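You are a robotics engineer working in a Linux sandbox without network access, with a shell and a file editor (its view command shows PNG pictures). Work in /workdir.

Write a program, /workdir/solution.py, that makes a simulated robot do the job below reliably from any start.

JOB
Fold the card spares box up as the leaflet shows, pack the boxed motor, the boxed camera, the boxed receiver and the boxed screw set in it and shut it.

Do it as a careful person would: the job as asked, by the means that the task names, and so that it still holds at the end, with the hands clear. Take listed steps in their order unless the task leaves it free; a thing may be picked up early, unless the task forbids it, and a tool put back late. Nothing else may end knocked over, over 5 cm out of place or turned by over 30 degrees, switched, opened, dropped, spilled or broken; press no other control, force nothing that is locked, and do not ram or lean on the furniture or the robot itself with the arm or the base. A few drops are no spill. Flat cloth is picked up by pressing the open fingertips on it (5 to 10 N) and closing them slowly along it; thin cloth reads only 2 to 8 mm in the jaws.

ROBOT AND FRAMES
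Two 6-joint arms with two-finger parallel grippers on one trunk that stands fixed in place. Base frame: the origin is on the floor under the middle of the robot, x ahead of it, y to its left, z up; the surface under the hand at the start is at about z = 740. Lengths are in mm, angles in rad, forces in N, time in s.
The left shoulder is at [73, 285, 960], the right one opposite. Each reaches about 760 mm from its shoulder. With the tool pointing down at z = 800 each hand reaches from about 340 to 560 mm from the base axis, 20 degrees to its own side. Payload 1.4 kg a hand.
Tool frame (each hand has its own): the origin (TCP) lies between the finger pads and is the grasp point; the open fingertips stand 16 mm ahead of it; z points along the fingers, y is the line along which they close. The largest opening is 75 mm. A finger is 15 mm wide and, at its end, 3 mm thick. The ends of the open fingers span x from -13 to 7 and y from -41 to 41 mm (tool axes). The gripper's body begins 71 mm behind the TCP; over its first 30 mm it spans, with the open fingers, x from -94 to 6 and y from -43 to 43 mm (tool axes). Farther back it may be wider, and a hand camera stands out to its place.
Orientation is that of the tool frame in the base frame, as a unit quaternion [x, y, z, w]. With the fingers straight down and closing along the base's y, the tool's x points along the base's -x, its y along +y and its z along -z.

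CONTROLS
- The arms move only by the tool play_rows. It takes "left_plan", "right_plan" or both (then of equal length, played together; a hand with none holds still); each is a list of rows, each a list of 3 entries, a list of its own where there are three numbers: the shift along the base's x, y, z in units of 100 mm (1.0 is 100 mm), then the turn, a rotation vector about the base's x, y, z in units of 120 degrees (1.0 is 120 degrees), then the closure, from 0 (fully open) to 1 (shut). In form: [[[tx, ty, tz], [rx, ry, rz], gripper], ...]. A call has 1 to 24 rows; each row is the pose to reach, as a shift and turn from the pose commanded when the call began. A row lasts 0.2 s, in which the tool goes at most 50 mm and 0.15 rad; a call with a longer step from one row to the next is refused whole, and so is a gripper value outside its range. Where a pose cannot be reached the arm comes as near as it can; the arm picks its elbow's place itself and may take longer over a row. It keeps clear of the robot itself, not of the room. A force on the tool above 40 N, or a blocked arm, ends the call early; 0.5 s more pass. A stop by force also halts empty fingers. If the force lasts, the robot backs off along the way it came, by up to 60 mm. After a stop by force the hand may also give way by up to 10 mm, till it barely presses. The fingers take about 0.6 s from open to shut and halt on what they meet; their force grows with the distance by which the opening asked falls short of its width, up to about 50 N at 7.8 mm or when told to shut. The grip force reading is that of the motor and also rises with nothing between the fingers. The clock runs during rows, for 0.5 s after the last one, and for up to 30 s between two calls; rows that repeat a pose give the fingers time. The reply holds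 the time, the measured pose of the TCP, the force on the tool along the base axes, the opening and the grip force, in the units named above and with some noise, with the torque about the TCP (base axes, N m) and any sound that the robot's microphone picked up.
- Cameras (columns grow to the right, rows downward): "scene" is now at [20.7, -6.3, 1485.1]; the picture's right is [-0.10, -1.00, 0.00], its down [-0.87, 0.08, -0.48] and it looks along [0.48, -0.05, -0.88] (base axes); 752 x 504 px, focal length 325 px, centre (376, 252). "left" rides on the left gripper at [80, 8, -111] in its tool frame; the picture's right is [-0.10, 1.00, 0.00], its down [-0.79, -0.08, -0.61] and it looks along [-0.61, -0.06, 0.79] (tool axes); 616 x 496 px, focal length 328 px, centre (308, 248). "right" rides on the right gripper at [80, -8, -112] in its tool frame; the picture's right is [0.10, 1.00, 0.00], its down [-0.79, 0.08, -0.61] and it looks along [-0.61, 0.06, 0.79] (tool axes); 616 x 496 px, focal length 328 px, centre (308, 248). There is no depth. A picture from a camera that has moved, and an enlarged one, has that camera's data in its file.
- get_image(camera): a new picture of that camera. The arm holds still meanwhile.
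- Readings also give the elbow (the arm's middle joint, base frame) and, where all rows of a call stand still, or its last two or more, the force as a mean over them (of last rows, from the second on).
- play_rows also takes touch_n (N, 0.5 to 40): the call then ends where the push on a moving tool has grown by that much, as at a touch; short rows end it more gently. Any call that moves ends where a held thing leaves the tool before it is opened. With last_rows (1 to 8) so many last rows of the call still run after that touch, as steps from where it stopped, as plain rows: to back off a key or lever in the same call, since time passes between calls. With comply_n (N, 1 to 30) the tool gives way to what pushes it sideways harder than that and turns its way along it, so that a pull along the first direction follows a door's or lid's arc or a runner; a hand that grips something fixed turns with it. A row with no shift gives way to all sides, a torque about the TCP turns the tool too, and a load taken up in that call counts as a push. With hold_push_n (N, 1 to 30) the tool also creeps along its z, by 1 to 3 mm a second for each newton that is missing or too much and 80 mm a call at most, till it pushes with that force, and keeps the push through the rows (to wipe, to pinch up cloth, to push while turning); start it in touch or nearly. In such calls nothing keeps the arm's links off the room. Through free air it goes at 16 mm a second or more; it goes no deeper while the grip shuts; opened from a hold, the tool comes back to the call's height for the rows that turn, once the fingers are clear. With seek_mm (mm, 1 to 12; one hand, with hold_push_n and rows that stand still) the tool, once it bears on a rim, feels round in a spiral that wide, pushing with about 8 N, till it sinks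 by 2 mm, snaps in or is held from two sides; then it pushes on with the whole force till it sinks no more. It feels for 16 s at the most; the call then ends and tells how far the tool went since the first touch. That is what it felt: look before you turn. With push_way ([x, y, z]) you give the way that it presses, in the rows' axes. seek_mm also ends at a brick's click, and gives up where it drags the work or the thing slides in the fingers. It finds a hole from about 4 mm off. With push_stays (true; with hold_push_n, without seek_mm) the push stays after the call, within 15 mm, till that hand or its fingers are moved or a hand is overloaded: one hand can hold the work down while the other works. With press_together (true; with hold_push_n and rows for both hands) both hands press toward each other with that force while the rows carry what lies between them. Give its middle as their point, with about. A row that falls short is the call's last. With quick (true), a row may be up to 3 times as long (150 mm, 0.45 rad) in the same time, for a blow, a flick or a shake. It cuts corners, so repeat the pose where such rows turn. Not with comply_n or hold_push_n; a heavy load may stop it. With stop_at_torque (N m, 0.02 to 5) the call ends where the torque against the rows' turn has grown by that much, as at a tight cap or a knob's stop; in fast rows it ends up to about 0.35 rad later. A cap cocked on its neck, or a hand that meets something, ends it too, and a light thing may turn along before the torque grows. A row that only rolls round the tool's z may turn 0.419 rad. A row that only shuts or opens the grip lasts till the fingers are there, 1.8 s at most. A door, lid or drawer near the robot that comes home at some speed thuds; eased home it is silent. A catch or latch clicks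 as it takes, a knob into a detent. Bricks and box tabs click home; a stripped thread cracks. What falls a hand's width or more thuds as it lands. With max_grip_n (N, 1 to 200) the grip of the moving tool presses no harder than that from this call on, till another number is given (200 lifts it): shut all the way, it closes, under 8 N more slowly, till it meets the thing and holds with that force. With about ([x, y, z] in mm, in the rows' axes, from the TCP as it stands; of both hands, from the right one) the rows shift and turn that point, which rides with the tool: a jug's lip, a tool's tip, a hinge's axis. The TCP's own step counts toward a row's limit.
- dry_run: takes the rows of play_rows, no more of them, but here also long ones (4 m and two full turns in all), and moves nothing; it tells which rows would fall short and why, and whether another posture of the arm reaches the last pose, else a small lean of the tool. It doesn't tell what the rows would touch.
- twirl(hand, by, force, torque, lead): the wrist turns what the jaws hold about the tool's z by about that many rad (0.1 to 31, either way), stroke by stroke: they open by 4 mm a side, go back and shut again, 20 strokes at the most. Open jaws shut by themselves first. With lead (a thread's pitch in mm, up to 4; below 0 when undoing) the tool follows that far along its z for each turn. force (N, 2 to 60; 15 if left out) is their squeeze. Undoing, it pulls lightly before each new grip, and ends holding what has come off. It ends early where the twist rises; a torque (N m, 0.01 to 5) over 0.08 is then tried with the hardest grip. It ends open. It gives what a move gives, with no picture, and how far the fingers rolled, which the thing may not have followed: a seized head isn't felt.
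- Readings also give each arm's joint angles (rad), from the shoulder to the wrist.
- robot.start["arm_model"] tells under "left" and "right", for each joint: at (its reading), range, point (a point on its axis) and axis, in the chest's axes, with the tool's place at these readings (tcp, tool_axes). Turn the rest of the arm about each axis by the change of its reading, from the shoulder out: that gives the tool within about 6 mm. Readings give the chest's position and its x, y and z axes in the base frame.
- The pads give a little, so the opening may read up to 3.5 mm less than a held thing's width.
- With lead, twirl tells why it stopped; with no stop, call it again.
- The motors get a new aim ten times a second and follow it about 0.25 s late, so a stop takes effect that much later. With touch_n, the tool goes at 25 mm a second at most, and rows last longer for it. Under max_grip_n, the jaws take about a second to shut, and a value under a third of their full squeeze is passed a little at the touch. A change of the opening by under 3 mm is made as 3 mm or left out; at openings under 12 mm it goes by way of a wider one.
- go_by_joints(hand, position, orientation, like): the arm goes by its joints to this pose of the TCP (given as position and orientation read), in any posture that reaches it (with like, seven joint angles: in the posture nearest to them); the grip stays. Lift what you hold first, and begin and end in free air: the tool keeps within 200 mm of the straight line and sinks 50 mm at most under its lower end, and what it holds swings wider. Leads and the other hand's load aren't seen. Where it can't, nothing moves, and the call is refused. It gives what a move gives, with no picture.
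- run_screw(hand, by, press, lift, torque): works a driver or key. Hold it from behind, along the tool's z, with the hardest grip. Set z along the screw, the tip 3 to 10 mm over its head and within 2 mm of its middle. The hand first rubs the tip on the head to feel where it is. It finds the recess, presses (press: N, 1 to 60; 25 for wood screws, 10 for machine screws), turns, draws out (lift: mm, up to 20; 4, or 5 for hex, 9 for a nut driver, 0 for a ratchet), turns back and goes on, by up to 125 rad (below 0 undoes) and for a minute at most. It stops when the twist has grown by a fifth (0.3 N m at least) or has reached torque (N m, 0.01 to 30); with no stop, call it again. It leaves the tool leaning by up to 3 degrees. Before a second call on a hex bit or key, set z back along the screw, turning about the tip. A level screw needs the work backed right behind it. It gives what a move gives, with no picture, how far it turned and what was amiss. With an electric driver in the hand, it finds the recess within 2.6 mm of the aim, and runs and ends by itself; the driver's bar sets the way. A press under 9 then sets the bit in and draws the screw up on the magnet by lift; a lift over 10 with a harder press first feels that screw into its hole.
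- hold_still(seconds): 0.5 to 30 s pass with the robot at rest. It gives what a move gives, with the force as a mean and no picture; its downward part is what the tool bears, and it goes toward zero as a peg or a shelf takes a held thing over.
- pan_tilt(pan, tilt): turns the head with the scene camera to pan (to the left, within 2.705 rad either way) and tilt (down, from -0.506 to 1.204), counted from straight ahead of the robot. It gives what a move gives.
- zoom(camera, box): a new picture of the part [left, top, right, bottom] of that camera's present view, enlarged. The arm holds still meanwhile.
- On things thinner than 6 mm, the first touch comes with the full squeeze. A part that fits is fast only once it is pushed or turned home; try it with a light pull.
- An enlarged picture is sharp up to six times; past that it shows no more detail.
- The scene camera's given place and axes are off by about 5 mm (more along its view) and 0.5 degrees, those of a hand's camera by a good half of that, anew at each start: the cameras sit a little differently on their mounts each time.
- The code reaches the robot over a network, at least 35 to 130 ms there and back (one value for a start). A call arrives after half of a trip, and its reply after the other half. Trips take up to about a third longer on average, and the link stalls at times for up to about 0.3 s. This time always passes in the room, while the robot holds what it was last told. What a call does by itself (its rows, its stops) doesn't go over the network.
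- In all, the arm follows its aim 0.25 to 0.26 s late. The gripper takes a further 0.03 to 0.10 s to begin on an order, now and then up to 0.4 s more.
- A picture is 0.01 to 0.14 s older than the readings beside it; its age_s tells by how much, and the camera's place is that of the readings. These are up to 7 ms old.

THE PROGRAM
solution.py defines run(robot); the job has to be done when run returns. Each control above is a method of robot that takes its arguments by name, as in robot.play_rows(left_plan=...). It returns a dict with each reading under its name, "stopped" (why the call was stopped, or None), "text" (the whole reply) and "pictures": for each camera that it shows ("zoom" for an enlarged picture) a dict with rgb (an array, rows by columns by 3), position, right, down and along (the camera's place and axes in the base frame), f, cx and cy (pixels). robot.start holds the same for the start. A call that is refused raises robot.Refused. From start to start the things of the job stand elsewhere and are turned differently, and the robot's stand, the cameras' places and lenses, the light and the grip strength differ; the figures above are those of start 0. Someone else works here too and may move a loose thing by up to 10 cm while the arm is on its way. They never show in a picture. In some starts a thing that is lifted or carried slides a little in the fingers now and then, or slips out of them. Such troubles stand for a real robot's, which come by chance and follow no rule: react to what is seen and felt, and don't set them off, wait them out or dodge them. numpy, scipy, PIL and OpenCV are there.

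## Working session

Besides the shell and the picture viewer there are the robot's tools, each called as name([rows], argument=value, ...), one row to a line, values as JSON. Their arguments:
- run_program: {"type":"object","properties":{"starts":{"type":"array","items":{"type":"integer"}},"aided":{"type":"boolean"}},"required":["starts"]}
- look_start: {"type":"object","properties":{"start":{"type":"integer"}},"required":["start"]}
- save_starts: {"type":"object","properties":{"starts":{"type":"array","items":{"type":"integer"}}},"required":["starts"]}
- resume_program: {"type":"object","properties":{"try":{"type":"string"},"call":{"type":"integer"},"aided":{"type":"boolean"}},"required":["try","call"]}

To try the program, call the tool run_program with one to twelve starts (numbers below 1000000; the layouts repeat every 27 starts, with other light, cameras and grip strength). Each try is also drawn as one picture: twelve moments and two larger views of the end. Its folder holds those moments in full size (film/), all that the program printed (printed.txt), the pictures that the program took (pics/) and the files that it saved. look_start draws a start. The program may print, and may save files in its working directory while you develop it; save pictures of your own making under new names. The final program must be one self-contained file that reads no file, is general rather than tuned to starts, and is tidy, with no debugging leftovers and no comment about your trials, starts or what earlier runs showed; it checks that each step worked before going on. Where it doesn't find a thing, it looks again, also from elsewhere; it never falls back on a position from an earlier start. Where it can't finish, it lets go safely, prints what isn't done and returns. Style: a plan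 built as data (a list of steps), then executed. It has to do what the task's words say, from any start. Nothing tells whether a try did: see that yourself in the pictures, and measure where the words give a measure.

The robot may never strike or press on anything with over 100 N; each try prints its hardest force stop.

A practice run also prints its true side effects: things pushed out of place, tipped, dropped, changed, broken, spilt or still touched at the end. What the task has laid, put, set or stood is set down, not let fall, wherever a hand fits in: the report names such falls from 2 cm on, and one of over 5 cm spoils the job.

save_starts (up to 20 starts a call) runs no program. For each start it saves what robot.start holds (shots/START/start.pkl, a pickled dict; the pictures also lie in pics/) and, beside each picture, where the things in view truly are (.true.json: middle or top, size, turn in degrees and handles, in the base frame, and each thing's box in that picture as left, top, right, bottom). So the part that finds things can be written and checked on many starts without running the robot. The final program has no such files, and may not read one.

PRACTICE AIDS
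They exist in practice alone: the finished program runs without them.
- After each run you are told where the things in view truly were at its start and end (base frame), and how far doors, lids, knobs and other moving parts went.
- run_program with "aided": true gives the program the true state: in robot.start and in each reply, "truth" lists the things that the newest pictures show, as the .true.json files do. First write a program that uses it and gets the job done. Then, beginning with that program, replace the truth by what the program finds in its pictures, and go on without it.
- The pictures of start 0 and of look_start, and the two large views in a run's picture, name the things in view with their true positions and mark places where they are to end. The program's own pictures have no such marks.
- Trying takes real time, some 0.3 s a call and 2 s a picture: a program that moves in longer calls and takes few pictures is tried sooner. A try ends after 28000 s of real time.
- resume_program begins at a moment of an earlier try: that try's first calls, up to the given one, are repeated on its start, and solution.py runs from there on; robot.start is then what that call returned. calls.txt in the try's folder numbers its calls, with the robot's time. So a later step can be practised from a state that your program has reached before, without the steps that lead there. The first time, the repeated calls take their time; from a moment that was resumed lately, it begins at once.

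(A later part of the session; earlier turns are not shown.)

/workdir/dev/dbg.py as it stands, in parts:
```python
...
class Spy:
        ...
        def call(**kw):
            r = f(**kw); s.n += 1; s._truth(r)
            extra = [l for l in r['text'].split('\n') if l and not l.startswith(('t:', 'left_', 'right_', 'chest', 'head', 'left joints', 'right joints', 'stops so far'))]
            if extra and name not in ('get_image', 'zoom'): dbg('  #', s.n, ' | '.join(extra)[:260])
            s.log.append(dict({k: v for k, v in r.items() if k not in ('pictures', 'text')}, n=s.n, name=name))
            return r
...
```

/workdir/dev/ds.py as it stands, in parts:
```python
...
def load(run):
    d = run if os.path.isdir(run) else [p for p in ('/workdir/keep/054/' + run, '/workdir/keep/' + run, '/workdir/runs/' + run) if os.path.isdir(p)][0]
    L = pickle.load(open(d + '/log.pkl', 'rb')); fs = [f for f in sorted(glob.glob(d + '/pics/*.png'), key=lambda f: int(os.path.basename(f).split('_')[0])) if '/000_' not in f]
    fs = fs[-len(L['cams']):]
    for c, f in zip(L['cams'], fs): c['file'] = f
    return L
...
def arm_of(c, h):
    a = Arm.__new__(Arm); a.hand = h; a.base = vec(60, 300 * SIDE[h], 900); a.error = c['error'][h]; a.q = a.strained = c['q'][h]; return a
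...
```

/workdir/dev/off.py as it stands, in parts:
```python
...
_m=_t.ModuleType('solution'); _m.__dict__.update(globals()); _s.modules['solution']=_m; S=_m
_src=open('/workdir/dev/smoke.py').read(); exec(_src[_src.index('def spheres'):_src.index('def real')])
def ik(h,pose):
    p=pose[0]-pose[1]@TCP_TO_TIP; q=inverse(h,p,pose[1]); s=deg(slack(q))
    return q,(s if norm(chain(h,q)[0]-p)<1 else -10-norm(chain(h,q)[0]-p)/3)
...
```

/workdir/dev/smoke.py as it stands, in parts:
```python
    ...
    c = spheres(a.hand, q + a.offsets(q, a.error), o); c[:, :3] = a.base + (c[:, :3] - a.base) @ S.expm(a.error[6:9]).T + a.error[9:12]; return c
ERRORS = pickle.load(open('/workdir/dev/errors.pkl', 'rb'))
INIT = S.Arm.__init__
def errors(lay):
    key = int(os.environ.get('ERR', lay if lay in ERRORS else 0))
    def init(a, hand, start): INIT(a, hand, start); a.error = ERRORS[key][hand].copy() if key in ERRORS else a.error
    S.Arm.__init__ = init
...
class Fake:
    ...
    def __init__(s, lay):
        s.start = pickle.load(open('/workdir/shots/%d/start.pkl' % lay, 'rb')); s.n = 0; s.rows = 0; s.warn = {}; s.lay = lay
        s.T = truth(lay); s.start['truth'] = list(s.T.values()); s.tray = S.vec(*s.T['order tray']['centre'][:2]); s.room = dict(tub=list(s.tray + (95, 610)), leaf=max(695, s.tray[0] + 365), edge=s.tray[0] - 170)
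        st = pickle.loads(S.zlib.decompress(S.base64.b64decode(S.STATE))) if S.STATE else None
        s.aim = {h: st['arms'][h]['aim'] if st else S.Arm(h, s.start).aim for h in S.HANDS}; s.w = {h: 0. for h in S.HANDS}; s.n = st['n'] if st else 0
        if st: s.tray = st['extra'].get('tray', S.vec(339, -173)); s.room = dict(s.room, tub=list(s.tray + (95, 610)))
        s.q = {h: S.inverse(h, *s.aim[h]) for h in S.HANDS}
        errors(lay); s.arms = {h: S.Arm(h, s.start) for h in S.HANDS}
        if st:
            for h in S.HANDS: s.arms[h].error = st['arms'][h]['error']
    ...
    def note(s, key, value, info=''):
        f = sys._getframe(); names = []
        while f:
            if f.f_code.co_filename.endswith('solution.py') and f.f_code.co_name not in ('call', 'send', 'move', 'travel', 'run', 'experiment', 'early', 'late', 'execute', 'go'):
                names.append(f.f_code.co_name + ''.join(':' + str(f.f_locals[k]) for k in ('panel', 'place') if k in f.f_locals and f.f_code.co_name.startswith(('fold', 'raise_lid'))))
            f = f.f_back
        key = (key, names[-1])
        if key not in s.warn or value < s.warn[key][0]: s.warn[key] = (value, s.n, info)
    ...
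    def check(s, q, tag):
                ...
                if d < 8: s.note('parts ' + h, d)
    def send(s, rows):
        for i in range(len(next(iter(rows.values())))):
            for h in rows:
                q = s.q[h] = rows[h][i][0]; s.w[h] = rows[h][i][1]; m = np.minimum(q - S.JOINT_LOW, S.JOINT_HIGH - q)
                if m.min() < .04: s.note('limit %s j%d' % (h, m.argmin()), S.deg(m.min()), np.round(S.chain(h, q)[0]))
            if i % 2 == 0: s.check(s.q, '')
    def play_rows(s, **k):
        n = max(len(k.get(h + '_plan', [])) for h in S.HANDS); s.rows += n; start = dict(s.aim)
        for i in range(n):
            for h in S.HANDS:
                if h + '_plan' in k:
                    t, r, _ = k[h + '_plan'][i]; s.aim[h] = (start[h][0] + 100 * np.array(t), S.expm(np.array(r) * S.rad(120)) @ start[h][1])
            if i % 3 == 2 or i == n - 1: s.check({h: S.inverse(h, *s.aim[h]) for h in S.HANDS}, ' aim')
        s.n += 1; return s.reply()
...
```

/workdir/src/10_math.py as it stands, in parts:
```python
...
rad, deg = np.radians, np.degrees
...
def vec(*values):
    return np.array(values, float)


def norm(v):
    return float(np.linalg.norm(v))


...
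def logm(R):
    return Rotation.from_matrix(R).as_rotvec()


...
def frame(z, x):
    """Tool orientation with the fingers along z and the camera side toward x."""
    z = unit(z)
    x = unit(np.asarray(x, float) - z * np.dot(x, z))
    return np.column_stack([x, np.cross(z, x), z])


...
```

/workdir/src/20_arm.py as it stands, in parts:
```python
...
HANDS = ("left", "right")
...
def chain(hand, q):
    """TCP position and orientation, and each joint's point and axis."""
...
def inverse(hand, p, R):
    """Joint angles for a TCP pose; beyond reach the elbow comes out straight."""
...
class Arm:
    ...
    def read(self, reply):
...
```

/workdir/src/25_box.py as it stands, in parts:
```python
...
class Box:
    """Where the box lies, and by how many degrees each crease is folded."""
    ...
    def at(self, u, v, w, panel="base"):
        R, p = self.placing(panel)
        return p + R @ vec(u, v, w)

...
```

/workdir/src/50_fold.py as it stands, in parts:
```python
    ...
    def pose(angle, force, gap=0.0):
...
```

```bash
cd /workdir && dev/oo 057_start50 . 170; dev/oo 057_start35 . 170
```

```text
blank [453. 52.] -5.00 off [2. 1.] -0.62 tray [ 375.2 -209.2] -89.24
left misfit [0.6 1.1 0.7 0.8 0.3 1.4 0.6 0.5]
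right misfit [0.9 0.9 1.2 0.9 0.8 0.8 0.7 0.6]
43 LOOK | 451,51,741 -94 0 |
M lay the blank straight 0
56 LOOK | 403,70,742 -95 0 |
M fold the left side up 0
75 laid | 398,62,743 -96 1 B=4 F=1 L=52 R=18 | L [ 18 101 22] l-33,38 o2.1 F[0 0 2]
91 LOOK | 393,124,741 -101 0 lbe=-9 lfe=-9 L=83 |
M fold the right side up 0
113 LOOK | 391,64,741 -97 0 rfe=-12 R=84 |
M fold the left front ear in 0
123 left front ear | 391,64,741 -97 0 lfe=141 L=77 rbe=-12 | L [-43 68 30] l-23,-13 o0.0 F[-3 0 0] R [ 24 -41 2] l0,-24 o0.0 F[ 1 0 19]
132 LOOK | 391,64,741 -97 0 lfe=74 |
M fold the right front ear in 0
143 right front ear | 391,64,741 -97 0 rfe=158 R=88 | L [23 41 2] l0,24 o0.0 F[-1 1 18] R [-52 -71 28] l5,-24 o0.0 F[-3 0 2]
152 LOOK | 391,64,742 -97 0 rfe=83 R=85 |
M fold the left back ear in 0
162 left back ear | 391,64,742 -97 0 lbe=163 rlw=1 | L [39 78 22] l6,23 o0.0 F[ 3 -2 -1] R [105 -22 3] l-7,-30 o0.0 F[-2 -2 19]
171 LOOK | 391,64,742 -97 0 lbe=85 L=74 |
M fold the right back ear in 0
181 right back ear | 391,64,742 -97 0 rbe=168 R=74 | L [106 22 2] l-9,27 o0.0 F[ 0 1 18] R [ 39 -77 15] l6,-22 o0.0 F[ 4 3 -1]
190 LOOK | 391,64,742 -97 0 |
M raise the front wall 0
201 under | 391,62,772 -97 9 rbe=88 R=70 | L [-161 82 5] l1,38 o0.0 F[ 1 2 -1] R [ -8 -106 65] l-3,-16 o2.1 F[-3 -1 1]
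205 rests | 385,57,749 -97 6 R=78 | L [-159 78 5] l0,38 o0.0 F[0 2 3] R [ -18 -116 126] l-9,-17 o30.0 F[-1 0 -1]
210 held | 383,55,741 -97 0 F=14 in=3 top=4 | L [-160 78 5] l1,38 o0.0 F[ 0 4 -2] R [ 2 -31 0] l-4,-25 o74.5 F[ 0 0 23]
212 35 | 383,55,741 -96 0 F=40 | L [-143 78 35] l-1,38 o0.0 F[-4 8 -2] R [ 2 -31 0] l-4,-25 o74.5 F[ 0 -2 24]
214 70 | 383,55,741 -96 0 F=91 lfe=91 rfe=91 | L [-84 70 85] l-4,34 o0.0 F[-2 1 -3] R [ 2 -31 0] l-4,-25 o74.5 F[ 0 0 22]
216 over | 383,55,741 -97 0 F=98 lfe=121 rfe=137 top=10 | L [-78 64 65] l6,25 o0.0 F[-11 -1 8] R [ 2 -31 0] l-4,-25 o74.5 F[ 1 1 23]
225 LOOK | 383,55,741 -97 0 F=51 lfe=74 rfe=83 top=1 |
M set the sides upright 0
230 upright | 384,55,746 -97 3 lfe=88 L=92 rfe=88 R=92 | L [-16 99 28] l0,31 o0.0 F[ 1 6 -2] R [ -15 -101 28] l0,-31 o0.0 F[-3 -6 1]
239 LOOK | 383,55,741 -97 0 lfe=84 L=87 rfe=85 R=88 |
M roll the inner wall over 0
248 113 | 383,55,741 -97 0 F=91 in=12 lfe=91 rfe=90 top=15 | L [-87 21 86] l-5,33 o50.2 F[-7 0 0] R [ 42 -49 1] l-2,-29 o74.5 F[-1 -1 23]
250 157 | 383,55,741 -97 0 top=53 | L [-67 19 67] l-4,33 o50.4 F[-3 0 4] R [ 42 -49 1] l-2,-29 o74.5 F[ 1 -2 24]
252 203 | 383,55,741 -97 0 L=90 top=98 | L [-64 17 36] l-4,33 o47.7 F[2 1 6] R [ 42 -49 1] l-2,-29 o74.5 F[ 0 0 24]
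254 237 | 383,55,741 -97 0 in=42 | L [-66 16 24] l-4,34 o29.4 F[0 0 9] R [ 42 -49 1] l-2,-29 o74.5 F[-1 0 23]
258 shut | 384,55,741 -97 0 F=88 in=75 top=88 | L [-71 16 23] l-3,35 o16.5 F[0 0 3] R [ 42 -49 1] l-2,-29 o74.5 F[ 0 -2 24]
261 alone | 387,54,742 -97 0 B=1 in=85 top=81 | L [-68 16 24] l-4,35 o15.0 F[1 0 2]
 # 262 heard: click, click
263 leant | 389,54,741 -98 0 F=91 in=95 top=86 | L [-73 17 19] l14,34 o12.7 F[ 0 -1 21]
 # 264 stopped in row 4 (left hand): the force on the tool passed its limit at 40 N (the readings are from after the stop); the commanded pose is now the measured one
FAILED roll the inner wall over stopped in row 4 (left hand): the force on the tool passed its limit at 40 N (the readings are from after the stop); the commanded pose is
274 LOOK | 353,67,741 -98 0 |
M firm the right back ear 0
284 ear | 353,67,741 -98 0 rbe=172 | L [-39 50 2] l1,25 o0.0 F[ 1 0 22] R [ 54 -96 8] l-9,0 o12.9 F[ 3 4 -2]
293 LOOK | 353,67,741 -98 0 |
M raise the back wall and lid 0
304 LOOK | 359,45,762 -93 15 rbe=96 | R [-77 -41 -4] l-16,-42 o8.6 F[-2 -3 11]
309 under | 360,46,762 -93 16 lid=-1 | L [194 115 7] l-14,47 o0.0 F[ 5 2 -1] R [-76 -41 -3] l-16,-42 o8.6 F[-1 -2 10]
311 32 | 365,46,744 -93 2 llw=6 lid=8 | L [186 114 14] l-15,48 o0.0 F[ 6 1 -3] R [-69 -40 -3] l-1,-41 o8.6 F[-3 -1 6]
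313 upright | 360,48,742 -91 1 lbe=93 llw=10 lid=12 | L [ 66 118 59] l-15,46 o0.0 F[ 6 1 -2] R [-73 -41 -4] l1,-41 o8.6 F[-2 -1 7]
326 LOOK | 361,48,741 -92 0 lbe=86 llw=2 |
M fold the tuck in 0
337 LOOK | 328,67,742 -46 0 B=42 | R [-76 -13 18] l-0,-30 o8.6 F[-3 1 3]
342 under tuck | 327,66,742 -46 0 | L [210 -55 149] l18,41 o45.8 F[ 4 -2 -1] R [-76 -13 18] l-0,-30 o8.6 F[-2 1 4]
345 taken | 327,66,742 -46 0 lid=2 lf=26 | L [218 -59 155] l19,42 o2.1 F[-4 2 0] R [-76 -13 18] l-0,-30 o8.6 F[-1 2 3]
348 far | 327,67,742 -45 0 lf=108 | L [257 -56 24] l-19,42 o2.1 F[ 1 -1 1] R [-75 -13 17] l1,-30 o8.6 F[-3 1 6]
362 LOOK | 342,155,741 -102 0 B=10 |
M fold the right wing in 0
373 LOOK | 349,240,742 -102 0 | R [-75 -53 40] l-0,-57 o8.7 F[ 0 -2 6]
378 under right wing | 349,240,742 -102 0 lid=-1 | L [ 182 -110 21] l-38,-43 o46.2 F[ 3 -4 1] R [-75 -53 40] l0,-57 o8.7 F[-1 -1 8]
381 taken | 348,242,741 -101 0 B=1 lid=6 rlw=47 | L [ 180 -108 33] l-39,-46 o2.1 F[-1 2 1] R [-77 -53 40] l1,-57 o8.7 F[ 0 -3 8]
388 far | 352,237,742 -102 0 lf=56 rlw=150 | L [185 -69 18] l-38,61 o1.9 F[-4 1 5] R [-72 -55 40] l0,-57 o8.7 F[1 3 4]
400 LOOK | 351,236,741 -102 0 top=83 |
M fold the left wing in 0
411 LOOK | 345,140,744 -95 1 B=4 | R [-73 -41 19] l-2,-39 o8.7 F[-1 2 8]
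416 under left wing | 345,139,743 -95 1 lid=-2 | L [211 109 22] l-43,42 o46.4 F[1 1 1] R [-73 -42 18] l-2,-39 o8.7 F[-1 2 9]
419 taken | 345,138,743 -95 1 llw=47 lid=2 | L [207 109 29] l-43,44 o2.3 F[-1 -2 0] R [-74 -42 18] l-1,-39 o8.7 F[-1 3 7]
426 far | 345,140,741 -95 0 llw=150 | L [208 71 14] l-48,-60 o2.1 F[-4 4 3] R [-75 -39 18] l1,-38 o8.6 F[-2 -4 9]
439 LOOK | 346,142,741 -95 0 llw=89 |
M stand the lid up again 0
450 LOOK | 349,58,755 -96 10 | R [-78 -40 5] l-10,-42 o8.7 F[-1 -2 11]
455 under | 349,58,755 -96 10 lid=-2 | L [202 84 12] l-16,46 o0.0 F[4 4 0] R [-78 -40 5] l-11,-42 o8.7 F[0 0 7]
457 32 | 351,59,741 -97 0 B=34 | L [178 76 23] l-14,48 o0.0 F[ 6 2 -3] R [-73 -39 5] l0,-42 o8.6 F[-3 -3 6]
459 upright | 346,63,742 -95 0 B=91 lbe=93 lid=12 | L [70 84 67] l-17,45 o0.0 F[ 5 1 -1] R [-76 -39 5] l2,-42 o8.6 F[-3 -3 6]
473 LOOK | 338,58,741 -104 0 lbe=86 rlw=89 |
M pack the boxed receiver 0
490 LOOK | 338,58,741 -104 0 |
 boxed receiver [34.5 39.5 13. ] 0
M pack the boxed screw set 0
508 LOOK | 338,58,741 -104 0 |
 boxed screw set [ 33.9 -36.9 14. ] 0
M pack the boxed motor 0
526 LOOK | 338,58,741 -104 0 |
 boxed motor [-20.5 37.1 18. ] 0
M pack the boxed camera 0
544 LOOK | 338,58,741 -104 0 |
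 boxed camera [-20. -35.9 17. ] 0
M shut the lid 0
556 LOOK | 368,64,742 -92 0 B=42 in=98 rbe=92 | R [-74 -53 41] l0,-57 o8.6 F[-3 -2 3]
562 120 | 367,65,742 -92 0 lid=30 | L [ 21 50 146] l1,39 o0.0 F[3 0 1] R [-75 -53 41] l1,-57 o8.6 F[-2 -2 7]
566 LOOK | 366,64,741 -91 0 | L [ 25 49 146] l2,39 o0.0 F[4 1 1] R [-72 -89 111] l-2,-57 o23.6 F[-1 1 -2]
M leant
569 thumb | 365,64,741 -90 0 B=91 lbe=90 lid=33 lf=65 | L [ 23 48 146] l3,39 o0.0 F[ 3 0 -1] R [-24 -21 168] l-19,-39 o0.0 F[ 1 -1 3]
572 alone | 365,64,741 -90 0 lid=65 lf=71 | L [ 19 59 187] l3,41 o0.0 F[ 1 0 -2] R [-80 -22 90] l-11,-38 o0.0 F[-1 -1 3]
577 backed | 366,64,741 -90 0 lid=84 lf=52 | L [27 -3 67] l24,32 o74.5 F[ 1 0 16] R [-65 -20 96] l-15,-39 o0.0 F[-1 0 -1]
579 held | 366,64,741 -90 0 | L [27 -3 66] l24,32 o74.5 F[ 2 0 15] R [-83 -17 106] l-12,-39 o0.0 F[ 2 2 -1]
M low
581 before | 366,64,741 -90 0 | L [27 -2 66] l24,32 o74.5 F[ 1 0 16] R [-101 10 64] l6,-39 o0.0 F[0 1 1]
583 sweep | 366,64,741 -90 0 | L [27 -3 67] l24,32 o74.5 F[ 3 0 15] R [-87 9 65] l5,-39 o0.0 F[-3 -3 0]
585 sweep | 366,64,741 -90 0 lf=49 | L [25 -3 67] l24,32 o74.7 F[ 3 1 15] R [-66 13 67] l-1,-39 o0.0 F[ 2 3 -1]
587 sweep | 366,64,741 -90 0 lf=43 | L [25 -4 66] l24,32 o74.9 F[ 4 1 14] R [-45 10 67] l-13,-39 o0.0 F[ 3 2 -2]
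589 sweep | 365,64,741 -90 0 | L [25 -5 66] l24,32 o74.9 F[ 6 1 14] R [-24 8 76] l-26,-41 o0.0 F[ 2 3 -2]
591 in | 365,64,741 -90 0 | L [19 -2 53] l9,30 o75.0 F[ 3 -1 16] R [-41 7 68] l-28,-41 o0.0 F[ 3 2 -2]
593 off | 365,64,741 -90 0 B=87 lid=88 rbe=89 | L [26 -1 55] l8,30 o74.7 F[-2 -1 12] R [-91 -11 82] l-19,-40 o0.0 F[ 1 3 -1]
595 home | 365,64,741 -90 0 lf=9 | L [21 -1 50] l1,31 o74.9 F[ 4 0 18] R [-92 -13 81] l-19,-39 o0.0 F[ 1 2 -2]
603 LOOK | 365,66,741 -90 0 lbe=87 lid=53 lf=27 |
M shut the lid 1
613 LOOK | 368,64,741 -92 0 B=50 | R [-74 -55 40] l-0,-56 o8.7 F[-3 -3 9]
619 120 | 366,66,741 -91 0 lid=62 | L [ 20 46 153] l0,40 o0.0 F[6 0 1] R [-76 -55 40] l1,-57 o8.6 F[-2 -2 7]
623 LOOK | 366,66,741 -91 0 | L [ 22 45 152] l1,40 o0.0 F[3 2 0] R [-71 -91 111] l-2,-57 o23.6 F[-1 1 -2]
M leant
626 thumb | 366,66,741 -91 0 | L [ 22 45 151] l2,40 o0.0 F[3 1 0] R [-75 -26 103] l-13,-37 o0.0 F[0 0 2]
629 alone | 364,66,741 -90 0 lid=58 | L [ 22 58 191] l2,41 o0.0 F[ 1 0 -1] R [-76 -25 99] l-13,-37 o0.0 F[ 0 -1 2]
634 backed | 434,13,741 -107 0 B=42 | L [34 9 47] l21,28 o74.9 F[-1 1 4] R [-62 -22 106] l-16,-38 o0.0 F[-1 0 0]
636 held | 434,13,741 -107 0 | L [35 9 47] l21,28 o74.9 F[0 0 4] R [-79 -19 117] l-12,-39 o0.0 F[ 1 0 -2]
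M low
638 before | 434,13,741 -107 0 | L [35 10 46] l21,27 o74.9 F[1 0 5] R [-104 7 61] l6,-38 o0.0 F[-1 -2 2]
640 sweep | 434,13,741 -107 0 | L [34 10 46] l21,27 o74.9 F[2 0 7] R [-88 9 65] l5,-39 o0.0 F[-3 -2 1]
642 sweep | 434,13,741 -107 0 | L [34 10 46] l21,28 o75.0 F[1 1 6] R [-66 11 67] l-1,-39 o0.0 F[2 2 0]
644 sweep | 434,13,741 -107 0 | L [28 9 47] l22,28 o75.0 F[2 1 7] R [-45 10 68] l-12,-39 o0.0 F[3 4 0]
646 sweep | 434,13,741 -107 0 lid=73 | L [ 7 15 49] l27,28 o74.9 F[0 2 3] R [-26 8 74] l-26,-40 o0.0 F[ 1 2 -1]
 # 647 the left forearm leant on something, up to 5 N
648 in | 428,10,741 -108 0 lf=49 | L [-19 25 23] l16,24 o74.9 F[ 5 -1 3] R [-48 1 60] l-26,-39 o0.0 F[ 2 2 -1]
650 off | 431,12,741 -109 0 | L [-1 30 20] l12,22 o74.9 F[-2 -1 0] R [-90 -10 83] l-20,-40 o0.0 F[ 1 3 -2]
652 home | 430,15,741 -109 0 lid=64 | L [-8 31 10] l6,22 o75.0 F[ 3 -2 2] R [-90 -11 82] l-19,-39 o0.0 F[ 1 3 -1]
660 LOOK | 430,15,741 -109 0 |
M press the front wall home 0
666 pressed | 430,15,742 -109 0 in=84 rbe=96 top=95 | L [-80 61 46] l1,29 o0.0 F[ 1 1 25] R [-76 -66 43] l0,-28 o0.0 F[ 1 1 25]
673 LOOK | 430,15,741 -109 0 |
LEFT []
M end
blank [444. 181.] -10.00 off [-11. 1.] 0.61 tray [384.9 -91.6] 11.79
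left misfit [0.7 0.7 0.8 1. 0.5 1.1 0.7 0.3]
right misfit [1.4 0.5 0.7 0.8 0.4 0.8 1.3 0.8]
44 LOOK | 455,180,741 -101 0 |
M lay the blank straight 0
58 LOOK | 414,177,742 -99 0 |
M fold the left side up 0
77 laid | 412,171,743 -99 1 B=4 F=1 L=52 R=18 | L [ 18 101 21] l-34,38 o2.1 F[ 2 2 -2]
92 LOOK | 410,224,741 -87 0 lbe=-11 lfe=-11 L=84 |
M fold the right side up 0
113 LOOK | 405,160,741 -99 0 rfe=-13 R=85 |
M fold the left front ear in 0
123 left front ear | 405,160,741 -99 0 lfe=144 L=78 rbe=-13 | L [-42 71 30] l-23,-14 o0.0 F[-3 0 1] R [ 21 -40 3] l-3,-29 o0.0 F[-1 -1 19]
132 LOOK | 406,160,741 -99 0 lfe=75 |
M fold the right front ear in 0
143 right front ear | 405,160,741 -99 0 rfe=160 | L [22 39 2] l1,24 o0.0 F[ 2 1 19] R [-53 -72 27] l5,-24 o0.0 F[-4 -4 2]
152 LOOK | 405,160,742 -99 0 rfe=84 |
M fold the left back ear in 0
 # 156 stopped in row 11 (right hand): the arm was blocked (hand on something outside); the commanded pose is now the measured one
FAILED fold the left back ear in stopped in row 11 (right hand): the arm was blocked (hand on something outside); the commanded pose is now the measured one
166 LOOK | 402,159,741 -100 0 |
M fold the left back ear in 1
 # 170 stopped in row 11 (right hand): the arm was blocked (hand on something outside); the commanded pose is now the measured one
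FAILED fold the left back ear in stopped in row 11 (right hand): the arm was blocked (hand on something outside); the commanded pose is now the measured one
180 LOOK | 398,157,741 -100 0 |
M fold the left back ear in 2
 # 184 stopped in row 11 (right hand): the arm was blocked (hand on something outside); the commanded pose is now the measured one
FAILED fold the left back ear in stopped in row 11 (right hand): the arm was blocked (hand on something outside); the commanded pose is now the measured one
194 LOOK | 396,156,741 -101 0 |
LEFT ['fold the left back ear in']
M end
```

```bash
cd /workdir && cat > dev/tr.py <<'E'
#!/usr/bin/env python3
"""tr.py RUN a b [hands]: fingertip poses (box frame of the last look before a) for calls a..b"""
import sys
exec(open('/workdir/dev/ds.py').read())
d=sorted(glob.glob('/workdir/runs/%s*'%sys.argv[1]))[-1]; L=pickle.load(open(d+'/log.pkl','rb')); a,b=int(sys.argv[2]),int(sys.argv[3])
c=[c for c in L['cams'] if 'truth' in c and c['n']<=a]; c=c[-1] if c else L['cams'][0]
box=Box(*(c.get('truth') or c['expected'])[:2])
for r in L['log']:
    if a<=r['n']<=b and 'left_position' in r:
        s='%d t%.1f'%(r['n'],r['t'])
        for h in HANDS:
            if len(sys.argv)>4 and h[0] not in sys.argv[4]: continue
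            A=arm_of(c,h); A.read(r); A.strained=A.q; p,R=A.pose(); z=box.R.T@R[:,2]
            s+='  %s %s l%.0f,%.0f o%.0f F%s'%(h[0].upper(),np.round(box.R.T@(p-box.at(0,0,0)),0).astype(int),deg(np.arctan2(-z[0],-z[2])),deg(np.arctan2(-z[1],-z[2])),A.width,np.round(box.R.T@A.force).astype(int))
        print(s)
E
chmod +x dev/tr.py; dev/tr.py 057_start50 570 580; echo; dev/tr.py 056 611 620; echo; dev/tr.py 057_start50 661 667; echo;  dev/tr.py 057_start36 45 53; echo; dev/tr.py 057_start47 46 54; echo; dev/tr.py 057_start27 44 52;  dev/tr.py 057_start50 261 266 l
```

```text
570 t993.4  L [ 20  59 186] l3,41 o0 F[ 0  0 -1]  R [-25 -21 167] l-19,-39 o0 F[0 0 2]
571 t996.6  L [ 20  59 187] l3,41 o0 F[ 1  0 -2]  R [-80 -23  90] l-11,-38 o0 F[-1 -1  3]
573 t1002.1  L [ 27  11 146] l6,31 o75 F[ 4 -1  1]  R [-80 -22  90] l-11,-38 o0 F[0 0 2]
574 t1004.1  L [ 28   0 134] l6,29 o75 F[ 4 -1  0]  R [-80 -22  89] l-11,-38 o0 F[ 0 -1  3]
575 t1005.5  L [36 -2 76] l22,32 o75 F[-4  1 -1]  R [-80 -22  89] l-11,-38 o0 F[0 0 2]
576 t1008.1  L [29 -2 66] l23,32 o74 F[ 1  0 16]  R [-65 -20  96] l-15,-39 o0 F[-1  0 -1]
578 t1009.4  L [29 -2 65] l23,32 o74 F[ 2  0 15]  R [-83 -17 106] l-12,-39 o0 F[ 2  2 -1]
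580 t1011.9  L [29 -2 65] l23,32 o74 F[ 1  0 16]  R [-102   10   64] l6,-39 o0 F[0 1 1]

611 t1025.8  L [ 25  62 189] l2,41 o0 F[ 0 -1 -2]  R [-23 -20 169] l-19,-39 o0 F[3 2 2]
612 t1031.2  L [ 31  11 157] l21,36 o75 F[-5  1  0]  R [-24 -20 169] l-19,-39 o0 F[2 1 1]
613 t1033.2  L [ 29   0 150] l26,34 o75 F[-2  0  2]  R [-25 -20 168] l-19,-39 o0 F[3 3 1]
614 t1036.6  L [ 30   1 149] l26,33 o75 F[-1  1  0]  R [-77 -21  94] l-11,-38 o0 F[0 0 3]
616 t1041.2  L [35  2 66] l22,32 o74 F[ 2  1 15]  R [-67 -21  98] l-14,-39 o0 F[-2 -1  0]
618 t1042.5  L [35  2 66] l22,31 o74 F[ 1  2 14]  R [-86 -19 101] l-12,-38 o0 F[ 3  2 -1]
620 t1044.9  L [35  2 66] l22,31 o74 F[ 1  1 14]  R [-102    8   65] l5,-39 o0 F[-3 -3  1]

661 t1144.8  L [-237  263  245] l-11,-4 o0 F[ 0  0 -2]  R [  -2 -384  244] l-11,-4 o0 F[-3  1 -2]
662 t1149.9  L [-76  62 117] l1,29 o0 F[-4  0  0]  R [-73 -61 122] l-0,-29 o0 F[-1 -3  0]
663 t1151.9  L [-74  61  68] l0,29 o0 F[0 1 2]  R [-73 -60  72] l0,-29 o0 F[0 0 2]
664 t1154.8  L [-81  63  45] l2,29 o0 F[ 1  1 25]  R [-76 -70  42] l0,-27 o0 F[ 0  1 24]
665 t1158.3  L [-81  63  45] l2,28 o0 F[ 1  1 25]  R [-76 -70  42] l0,-27 o0 F[ 1  1 25]
667 t1161.0  L [-74  61 106] l0,29 o0 F[ 0  0 -2]  R [-74 -61 107] l0,-29 o0 F[-1 -1 -2]

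45 t71.7  L [-48 259 245] l-12,1 o0 F[-1 -1 -1]  R [ -81 -430  241] l-10,1 o0 F[-3  1 -2]
46 t74.9  L [ 45 111 121] l-12,4 o2 F[-3  1  0]  R [  42 -109  117] l-9,-7 o2 F[-4 -4 -1]
47 t76.9  L [ 46 111  24] l-11,4 o2 F[1 0 1]  R [  44 -107   25] l-9,-8 o2 F[0 0 2]
48 t79.8  L [ 42 110   4] l-11,4 o2 F[ 1  2 17]  R [  38 -109    0] l-8,-7 o2 F[ 3  2 14]
49 t82.2  L [ 48 107   4] l-8,3 o2 F[-9  4 18]  R [  21 -108    2] l-9,-9 o2 F[ 9  2 10]
50 t84.2  L [ 68 103  34] l-12,4 o2 F[ 0  1 -2]  R [  26 -116   35] l-10,-7 o2 F[ 0  0 -2]
51 t87.2  L [-47 258 247] l-13,1 o0 F[-1 -1 -2]  R [ -80 -430  245] l-13,1 o0 F[ 0  1 -2]

46 t77.0  L [ 54 269 244] l-10,5 o0 F[-1 -1  0]  R [-240 -355  248] l-11,5 o0 F[ 0  1 -1]
47 t80.2  L [ 44 108 120] l-9,8 o2 F[-2  3  0]  R [  46 -110  119] l-16,-4 o2 F[-5 -1 -1]
48 t82.3  L [ 43 108  24] l-9,8 o2 F[0 0 2]  R [  46 -109   26] l-16,-4 o2 F[1 0 1]
49 t85.1  L [ 42 111   4] l-9,8 o2 F[ 0  2 20]  R [  41 -109    1] l-15,-4 o2 F[ 2  0 16]
50 t89.0  L [57 89  4] l-1,4 o2 F[-7  8 20]  R [ -24 -112    2] l-14,-4 o2 F[ 8 -1 11]
51 t90.8  L [97 65 34] l-9,9 o2 F[ 0 -1 -2]  R [ -30 -119   32] l-12,-2 o2 F[ 0  0 -2]
52 t93.9  L [ 52 268 248] l-12,5 o0 F[-1 -1 -3]  R [-239 -356  246] l-11,5 o0 F[ 0  1 -2]

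44 t72.2  L [ -6 307 253] l-12,5 o0 F[ 1 -1 -2]  R [-273 -331  249] l-11,5 o0 F[ 0  1 -1]
45 t76.0  L [ 45 109 118] l-9,7 o2 F[-2  3  0]  R [  45 -110  118] l-22,-4 o2 F[-6 -1 -1]
46 t78.0  L [ 43 110  23] l-9,7 o2 F[1 1 2]  R [  45 -110   24] l-22,-4 o2 F[0 0 1]
47 t80.8  L [ 41 112   1] l-9,7 o2 F[ 0  1 16]  R [  39 -110    1] l-21,-4 o2 F[ 0  0 17]
48 t84.6  L [ 47 104   2] l-4,4 o2 F[-5  7 17]  R [-38 -97   2] l-13,-3 o2 F[ 8 -2 10]
49 t86.4  L [76 86 35] l-10,8 o2 F[-1  0  0]  R [ -41 -103   34] l-12,-2 o2 F[-1  0 -2]
50 t89.5  L [ -5 306 247] l-12,5 o0 F[ 0  0 -1]  R [-271 -330  247] l-12,5 o0 F[ 1  0 -2]
262 t485.7  L [-77  20  19] l15,34 o13 F[ 0 -1 21]
264 t487.1  L [-113   32   13] l20,33 o36 F[0 1 3]
265 t489.9  L [-96  48  91] l18,33 o36 F[ 0  0 -1]
266 t494.7  L [-117  276  241] l-11,-3 o0 F[ 0  0 -2]
```

```bash
cd /workdir
dev/tr.py 057_start35 153 158; dev/tr.py 057_start29 45 50; dev/tr.py 057_start45 45 50; python3 - <<'E'
import pickle,glob
E=pickle.load(open('/workdir/dev/errors.pkl','rb'))
for d in glob.glob('/workdir/runs/057_*'):
    L=pickle.load(open(d+'/log.pkl','rb')); E[int(d.split('start')[1])]=L['cams'][-1]['error']
pickle.dump(E,open('/workdir/dev/errors.pkl','wb'))
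import numpy as np; np.set_printoptions(suppress=True,precision=1,linewidth=200)
for k in sorted(E): print(k,*[np.r_[np.degrees(E[k][h][3:6]),E[k][h][9:12]] for h in ('left','right')])
E
ls runs/057_start35/film; python3 dev/m.py 057_start35 3 520 f09 f10 f11
```

```text
153 t316.9  L [-120  171  247] l-12,-2 o0 F[-1 -1 -2]  R [ -22 -512  242] l-11,-2 o0 F[-2  0 -2]
154 t320.7  L [-120  171  248] l-12,-2 o0 F[ 0  0 -1]  R [108 -21 123] l-15,-38 o0 F[-5 -7 -1]
155 t322.7  L [-120  171  248] l-12,-2 o0 F[ 0 -1 -2]  R [109 -19  29] l-15,-38 o0 F[0 0 2]
156 t325.9  L [-120  170  247] l-12,-2 o0 F[0 0 0]  R [107 -21   8] l-15,-38 o0 F[-1 -2  4]
157 t328.8  L [-120  170  247] l-12,-2 o0 F[0 0 0]  R [ 96 -42  79] l-14,-37 o0 F[-1 -1 -2]
158 t332.6  L [-119  169  243] l-11,-1 o0 F[ 0 -1  1]  R [ -27 -516  237] l-11,-2 o0 F[-1  1 -2]
45 t75.6  L [-83 239 251] l-12,6 o0 F[ 1 -2 -1]  R [-375 -384  249] l-12,5 o0 F[ 1  2 -2]
46 t79.6  L [ 45 110 120] l-11,5 o2 F[-3  2 -1]  R [  43 -110  120] l-41,-11 o2 F[-7 -1 -1]
47 t81.6  L [ 46 109  25] l-11,5 o2 F[-1  0  2]  R [  43 -111   26] l-40,-11 o2 F[1 0 2]
48 t84.9  L [ 43 112   3] l-10,5 o2 F[0 0 6]  R [  44 -111    8] l-41,-11 o2 F[-3 -2  5]
49 t87.7  L [ 37 115  88] l-10,5 o2 F[-1  1 -2]  R [  44 -111    9] l-41,-11 o2 F[ 1 -1  2]
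50 t90.4  L [ 35 115  89] l-10,4 o2 F[ 0  0 -2]  R [  21 -118   82] l-40,-10 o2 F[ 0  0 -1]
45 t75.6  L [-148  213  250] l-13,2 o0 F[ 1 -1 -1]  R [-241 -472  250] l-13,2 o0 F[ 0  1 -1]
46 t79.6  L [ 44 111 120] l-12,2 o2 F[-5  1 -1]  R [  43 -108  118] l-30,-18 o2 F[-7 -3 -1]
47 t81.7  L [ 45 111  23] l-12,2 o2 F[0 1 1]  R [  43 -108   28] l-30,-18 o2 F[0 0 2]
48 t85.0  L [ 46 111   5] l-12,2 o2 F[0 0 4]  R [  42 -109    6] l-29,-18 o2 F[-3 -2  6]
49 t87.8  L [ 39 112  90] l-12,2 o2 F[ 1  0 -1]  R [  42 -109    7] l-29,-18 o2 F[-2 -2  2]
50 t90.6  L [ 37 113  91] l-11,2 o2 F[ 0  0 -2]  R [  26 -121   85] l-29,-17 o2 F[ 0  0 -1]
0 [ 2.3  1.1  0.3 21.   2.6 -0.2] [ 3.3  0.3  1.6 12.9  4.5 -3.3]
1 [ -4.2  -0.1   1.  -17.2  16.    2.7] [-1.  -1.5 -1.3  4.3 13.8  1.1]
2 [ 1.9  1.4  4.6 11.5 -0.4 -0.9] [-2.1 -3.1 -0.2 -9.5 -6.8  5. ]
10 [ 1.  -0.   4.   4.2  3.4 -0.3] [ -2.1  -1.4   1.8 -13.6  -5.2   4.1]
20 [ -5.5  -0.5  -4.2 -24.4   1.7   4.4] [ 2.2 -1.1 -4.3 -1.   5.  -1.2]
21 [ -4.4   0.3  -0.6 -10.1   5.8   2.8] [ 0.3 -1.1  0.1  7.5 -0.1  4.8]
23 [ 1.7  0.6 -1.5 21.6  4.1 -0.1] [-0.1  4.  -0.2  7.1  8.7  2. ]
27 [ 2.2  1.1 -0.1 24.3 17.6 -0.3] [ 3.3  0.3  1.5 15.6 19.2 -3.7]
29 [ 1.7  1.4  4.6 17.1  9.1 -0.6] [-2.2 -3.2 -1.  -4.4  2.7  5.7]
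35 [ 2.2 -0.8  1.4  1.6  1.3  0.9] [ 1.6 -2.7 -0.8  1.1 -7.6  1.5]
36 [ -2.2  -1.5   1.  -14.2   0.8   3.8] [ 6.9 -0.3  2.3 21.4 -5.3 -3.5]
45 [ 0.1  2.1 -2.1 -0.7 -3.5 -1.4] [ 3.3  1.1 -0.8  8.4  0.4  0.2]
47 [ -5.4  -0.5  -4.  -15.5  -4.2   4.1] [ 2.2 -1.  -4.   7.3 -1.2 -0.6]
48 [ -4.6   0.5  -0.4 -16.8   3.3   4.1] [ 0.5 -1.2  0.1  1.7 -4.2  3.4]
50 [ 1.9  0.5 -1.3 15.4  3.6 -0. ] [ 0.2  4.  -0.2  2.2  9.5  0.3]
00_0s.png
01_21s.png
02_44s.png
03_77s.png
04_94s.png
05_110s.png
06_136s.png
07_178s.png
08_219s.png
09_276s.png
10_329s.png
11_372s.png
/workdir/runs/057_start35 3 (1560, 325)
```

```bash
cd /workdir && python3 - <<'E'
s=open('dev/smoke.py').read()
s=s.replace("""            if i % 3 == 2 or i == n - 1: s.check(""","""            if i == n - 1:
                for h in S.HANDS:
                    p, R = S.chain(h, s.q[h])[:2]; lag = S.norm(p - s.aim[h][0]); dq = S.deg(np.abs(S.inverse(h, *s.aim[h]) - s.q[h]))
                    if lag > LAG and s.sent == s.rows: s.note('lag ' + h, -lag, 'turn %.0f j%d %.0f' % (S.deg(S.norm(S.logm(R @ s.aim[h][1].T))), dq.argmax(), dq.max()))
            if i % 3 == 2 or i == n - 1: s.check(""")
s=s.replace("    def send(s, rows):\n","    def send(s, rows):\n        s.sent = s.rows + len(next(iter(rows.values())))\n")
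s=s.replace("ERRORS = pickle","LAG = float(os.environ.get('LAG', 95))\nERRORS = pickle",1)
s=s.replace("key = int(os.environ.get('ERR', lay if lay in ERRORS else 0))","key = int(os.environ.get('ERR', lay if lay in ERRORS else lay + 27 if lay + 27 in ERRORS else 0))")
s=s.replace("if lag > LAG and s.sent == s.rows:","if lag > LAG and s.sent <= s.rows:")
s=s.replace("s.n = 0; s.rows = 0;","s.n = 0; s.rows = s.sent = 0;")
open('dev/smoke.py','w').write(s)
E
for l in 2 18 8 21 23 10; do echo "== $l"; LAG=75 python3 dev/smoke.py $l | grep '^lag'; done
```

```text
== 2
lag right slide_blank 2:-153 (1) turn 23 j3 10
lag right fold_side:left side:one side up 2:-135 (1) turn 22 j1 9
lag right fold_ear:left front ear 2:-96 (1) turn 14 j1 7
lag right fold_ear:left back ear 2:-126 (1) turn 19 j1 7
lag left fold_ear:right back ear 2:-90 (1) turn 13 j4 7
lag right raise_front 2:-134 (1) turn 22 j1 9
lag right roll_front 2:-137 (1) turn 22 j1 9
lag left roll_front 2:-96 (1) turn 21 j3 11
lag right firm_ear 2:-103 (1) turn 17 j1 7
lag left shut_lid 2:-86 (1) turn 17 j3 7
lag left press_home 2:-94 (1) turn 19 j3 7
lag right press_home 2:-124 (1) turn 22 j3 8
== 18
lag right slide_blank 18:-142 (1) turn 22 j3 10
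lag right fold_side:left side:one side up 18:-152 (1) turn 26 j3 10
lag right fold_ear:left front ear 18:-108 (1) turn 17 j1 7
lag right fold_ear:left back ear 18:-140 (1) turn 21 j3 9
lag left fold_ear:right back ear 18:-81 (1) turn 11 j4 7
lag right raise_front 18:-149 (1) turn 24 j3 10
lag right roll_front 18:-151 (1) turn 25 j3 11
lag left roll_front 18:-86 (1) turn 19 j3 9
lag right firm_ear 18:-117 (1) turn 19 j1 7
lag left shut_lid 18:-77 (1) turn 15 j3 6
lag left press_home 18:-80 (1) turn 16 j4 7
lag right press_home 18:-139 (1) turn 26 j3 11
== 8
lag left slide_blank 8:-83 (1) turn 15 j3 8
lag right slide_blank 8:-122 (1) turn 19 j3 7
lag right fold_side:left side:one side up 8:-161 (1) turn 26 j1 10
lag right fold_ear:left front ear 8:-124 (1) turn 19 j1 7
lag right fold_ear:left back ear 8:-157 (1) turn 24 j3 11
lag left fold_ear:right back ear 8:-79 (1) turn 10 j4 6
lag right raise_front 8:-158 (1) turn 25 j3 10
lag right roll_front 8:-160 (1) turn 25 j3 10
lag left roll_front 8:-88 (1) turn 20 j3 9
lag right firm_ear 8:-126 (1) turn 20 j1 8
lag left shut_lid 8:-83 (1) turn 17 j3 7
lag left press_home 8:-89 (1) turn 18 j3 7
lag right press_home 8:-143 (1) turn 25 j3 9
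== 21
lag right slide_blank 21:-115 (1) turn 18 j1 7
lag right fold_side:left side:one side up 21:-158 (1) turn 26 j1 10
lag right fold_ear:left front ear 21:-126 (1) turn 19 j3 8
lag right fold_ear:left back ear 21:-159 (1) turn 24 j3 11
lag right raise_front 21:-157 (1) turn 25 j3 10
lag right roll_front 21:-160 (1) turn 25 j3 10
lag right firm_ear 21:-126 (1) turn 20 j1 8
lag right press_home 21:-142 (1) turn 25 j1 9
== 23
lag left slide_blank 23:-82 (1) turn 15 j3 7
lag right slide_blank 23:-85 (1) turn 13 j1 6
lag right fold_side:left side:one side up 23:-127 (1) turn 22 j1 9
lag right fold_ear:left front ear 23:-90 (1) turn 14 j1 6
lag right fold_ear:left back ear 23:-113 (1) turn 17 j1 7
lag left fold_ear:right back ear 23:-95 (1) turn 14 j4 7
lag right raise_front 23:-127 (1) turn 21 j3 8
lag right roll_front 23:-128 (1) turn 21 j3 8
lag left roll_front 23:-99 (1) turn 21 j3 11
lag right firm_ear 23:-96 (1) turn 16 j4 7
lag left shut_lid 23:-86 (1) turn 17 j3 7
lag left press_home 23:-94 (1) turn 19 j3 7
lag right press_home 23:-121 (1) turn 23 j3 10
== 10
lag right fold_side:left side:one side up 10:-143 (1) turn 23 j1 10
lag right fold_ear:left front ear 10:-116 (1) turn 17 j1 7
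lag right fold_ear:left back ear 10:-150 (1) turn 22 j3 10
lag left fold_ear:right back ear 10:-76 (1) turn 10 j4 6
lag right raise_front 10:-146 (1) turn 22 j1 9
lag right roll_front 10:-149 (1) turn 23 j1 9
lag left roll_front 10:-86 (1) turn 20 j3 8
lag right firm_ear 10:-115 (1) turn 17 j1 8
lag left shut_lid 10:-81 (1) turn 16 j3 7
lag left press_home 10:-86 (1) turn 18 j4 6
lag right press_home 10:-129 (1) turn 22 j1 9
```

```bash
cd /workdir && cat > /tmp/c.py <<'E'
exec(open('/workdir/dev/off.py').read())
for d in range(400,680,30):
    out=[]
    for h in (3,60,120):
        for lean in range(-10,60):
            R=frame(vec(np.tan(rad(lean)),0,-1),-X)
            q,s=ik('right',(vec(60+d,-300,740+h),R))
            if s>7: out.append(lean); break
    print(d,out,round((d-400)/5.5))
E
python3 /tmp/c.py; python3 - <<'E'
import sys; sys.path.insert(0,'/workdir/dev')
import numpy as np, json, glob
for l in range(27):
    T={}
    for f in glob.glob('/workdir/shots/%d/pics/*.true.json'%l):
        for a in json.load(open(f))['things']: T[a['name']]=a
    b,t=T['card spares box'],T['order tray']; h=np.radians(b['yaw']+90); a=np.radians(t['yaw']+90)
    R=lambda a:np.array([[np.cos(a),-np.sin(a)],[np.sin(a),np.cos(a)]])
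    gaps=[]
    for u in (-120,-60,0,60,120):
        p=np.array(b['centre'][:2])+R(h)@[u,-142]; q=R(a).T@(p-t['centre'][:2]); gaps.append(int(np.linalg.norm(np.maximum(np.abs(q)-100,0))))
    side=t['centre'][1]+100*(abs(np.cos(a))+abs(np.sin(a)))
    print(l,b['centre'][:2],b['yaw']+90,'tray',t['centre'][:2],t['yaw']+90,'gaps',gaps,'move',int(np.clip(t['centre'][0]+50,360,395)-b['centre'][0]),int(side+168-b['centre'][1]))
E
```

```text
400 [-10, -10, -8] 0
430 [-10, -9, -3] 5
460 [-5, -3, 1] 11
490 [2, 3, 7] 16
520 [8, 10, 14] 22
550 [15, 17, 20] 27
580 [22, 23, 26] 33
610 [28, 30, 33] 38
640 [35, 36, 39] 44
670 [43, 44, 46] 49
0 [415.0, 50.0] 23.0 tray [392.0, -228.0] 10.0 gaps [4, 17, 31, 76, 133] move -20 5
1 [364.0, 94.0] 7.0 tray [337.0, -191.0] -2.0 gaps [26, 36, 45, 54, 86] move 23 -13
2 [474.0, 155.0] 25.0 tray [443.0, -159.0] 4.0 gaps [35, 57, 78, 116, 167] move -79 -39
3 [448.0, 151.0] -4.0 tray [372.0, -103.0] 1.0 gaps [21, 16, 11, 28, 87] move -53 15
4 [415.0, 190.0] -8.0 tray [371.0, -114.0] 0.0 gaps [80, 71, 63, 55, 63] move -20 -36
5 [397.0, 174.0] 10.0 tray [326.0, -94.0] 1.0 gaps [7, 17, 26, 67, 124] move -21 1
6 [437.0, 150.0] 20.0 tray [400.0, -132.0] -8.0 gaps [2, 30, 59, 88, 134] move -42 -1
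7 [456.0, 159.0] -31.0 tray [399.0, -124.0] 2.0 gaps [127, 94, 61, 29, 0] move -61 -11
8 [455.0, 180.0] -11.0 tray [393.0, -92.0] -2.0 gaps [52, 43, 33, 24, 51] move -60 0
9 [368.0, 89.0] 2.0 tray [265.0, -185.0] -6.0 gaps [25, 34, 42, 73, 127] move -8 3
10 [328.0, 172.0] -30.0 tray [276.0, -98.0] -8.0 gaps [101, 65, 42, 20, 0] move 32 10
11 [358.0, 63.0] 9.0 tray [290.0, -207.0] 1.0 gaps [11, 19, 28, 63, 119] move 2 0
12 [375.0, 120.0] -22.0 tray [315.0, -164.0] 13.0 gaps [115, 81, 46, 12, 39] move -10 3
13 [395.0, 168.0] 11.0 tray [348.0, -101.0] 3.0 gaps [8, 17, 25, 52, 108] move 0 4
14 [431.0, 114.0] 5.0 tray [364.0, -141.0] 1.0 gaps [3, 7, 12, 44, 103] move -36 14
15 [432.0, 197.0] -13.0 tray [384.0, -130.0] 5.0 gaps [123, 105, 86, 67, 67] move -37 -50
16 [453.0, 171.0] 17.0 tray [407.0, -116.0] -2.0 gaps [15, 34, 54, 83, 133] move -58 -15
17 [386.0, 141.0] -22.0 tray [331.0, -174.0] 6.0 gaps [138, 110, 82, 53, 37] move -5 -37
18 [478.0, 155.0] 7.0 tray [442.0, -136.0] -2.0 gaps [33, 42, 51, 61, 97] move -83 -19
19 [456.0, 191.0] 18.0 tray [393.0, -104.0] -7.0 gaps [21, 46, 71, 105, 155] move -61 -15
20 [363.0, 84.0] 26.0 tray [265.0, -198.0] 6.0 gaps [0, 25, 83, 143, 203] move -3 -4
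21 [414.0, 203.0] -9.0 tray [324.0, -89.0] -7.0 gaps [63, 60, 58, 57, 87] move -40 -12
22 [454.0, 147.0] -24.0 tray [378.0, -129.0] 17.0 gaps [113, 73, 34, 5, 50] move -59 16
23 [451.0, 51.0] -4.0 tray [376.0, -211.0] -13.0 gaps [13, 22, 31, 41, 74] move -56 25
24 [415.0, 155.0] 12.0 tray [348.0, -158.0] 3.0 gaps [50, 59, 69, 101, 151] move -20 -39
25 [390.0, 115.0] -15.0 tray [348.0, -148.0] 1.0 gaps [59, 42, 25, 9, 22] move 5 6
26 [423.0, 204.0] -6.0 tray [386.0, -124.0] -6.0 gaps [89, 88, 88, 88, 90] move -28 -50
```

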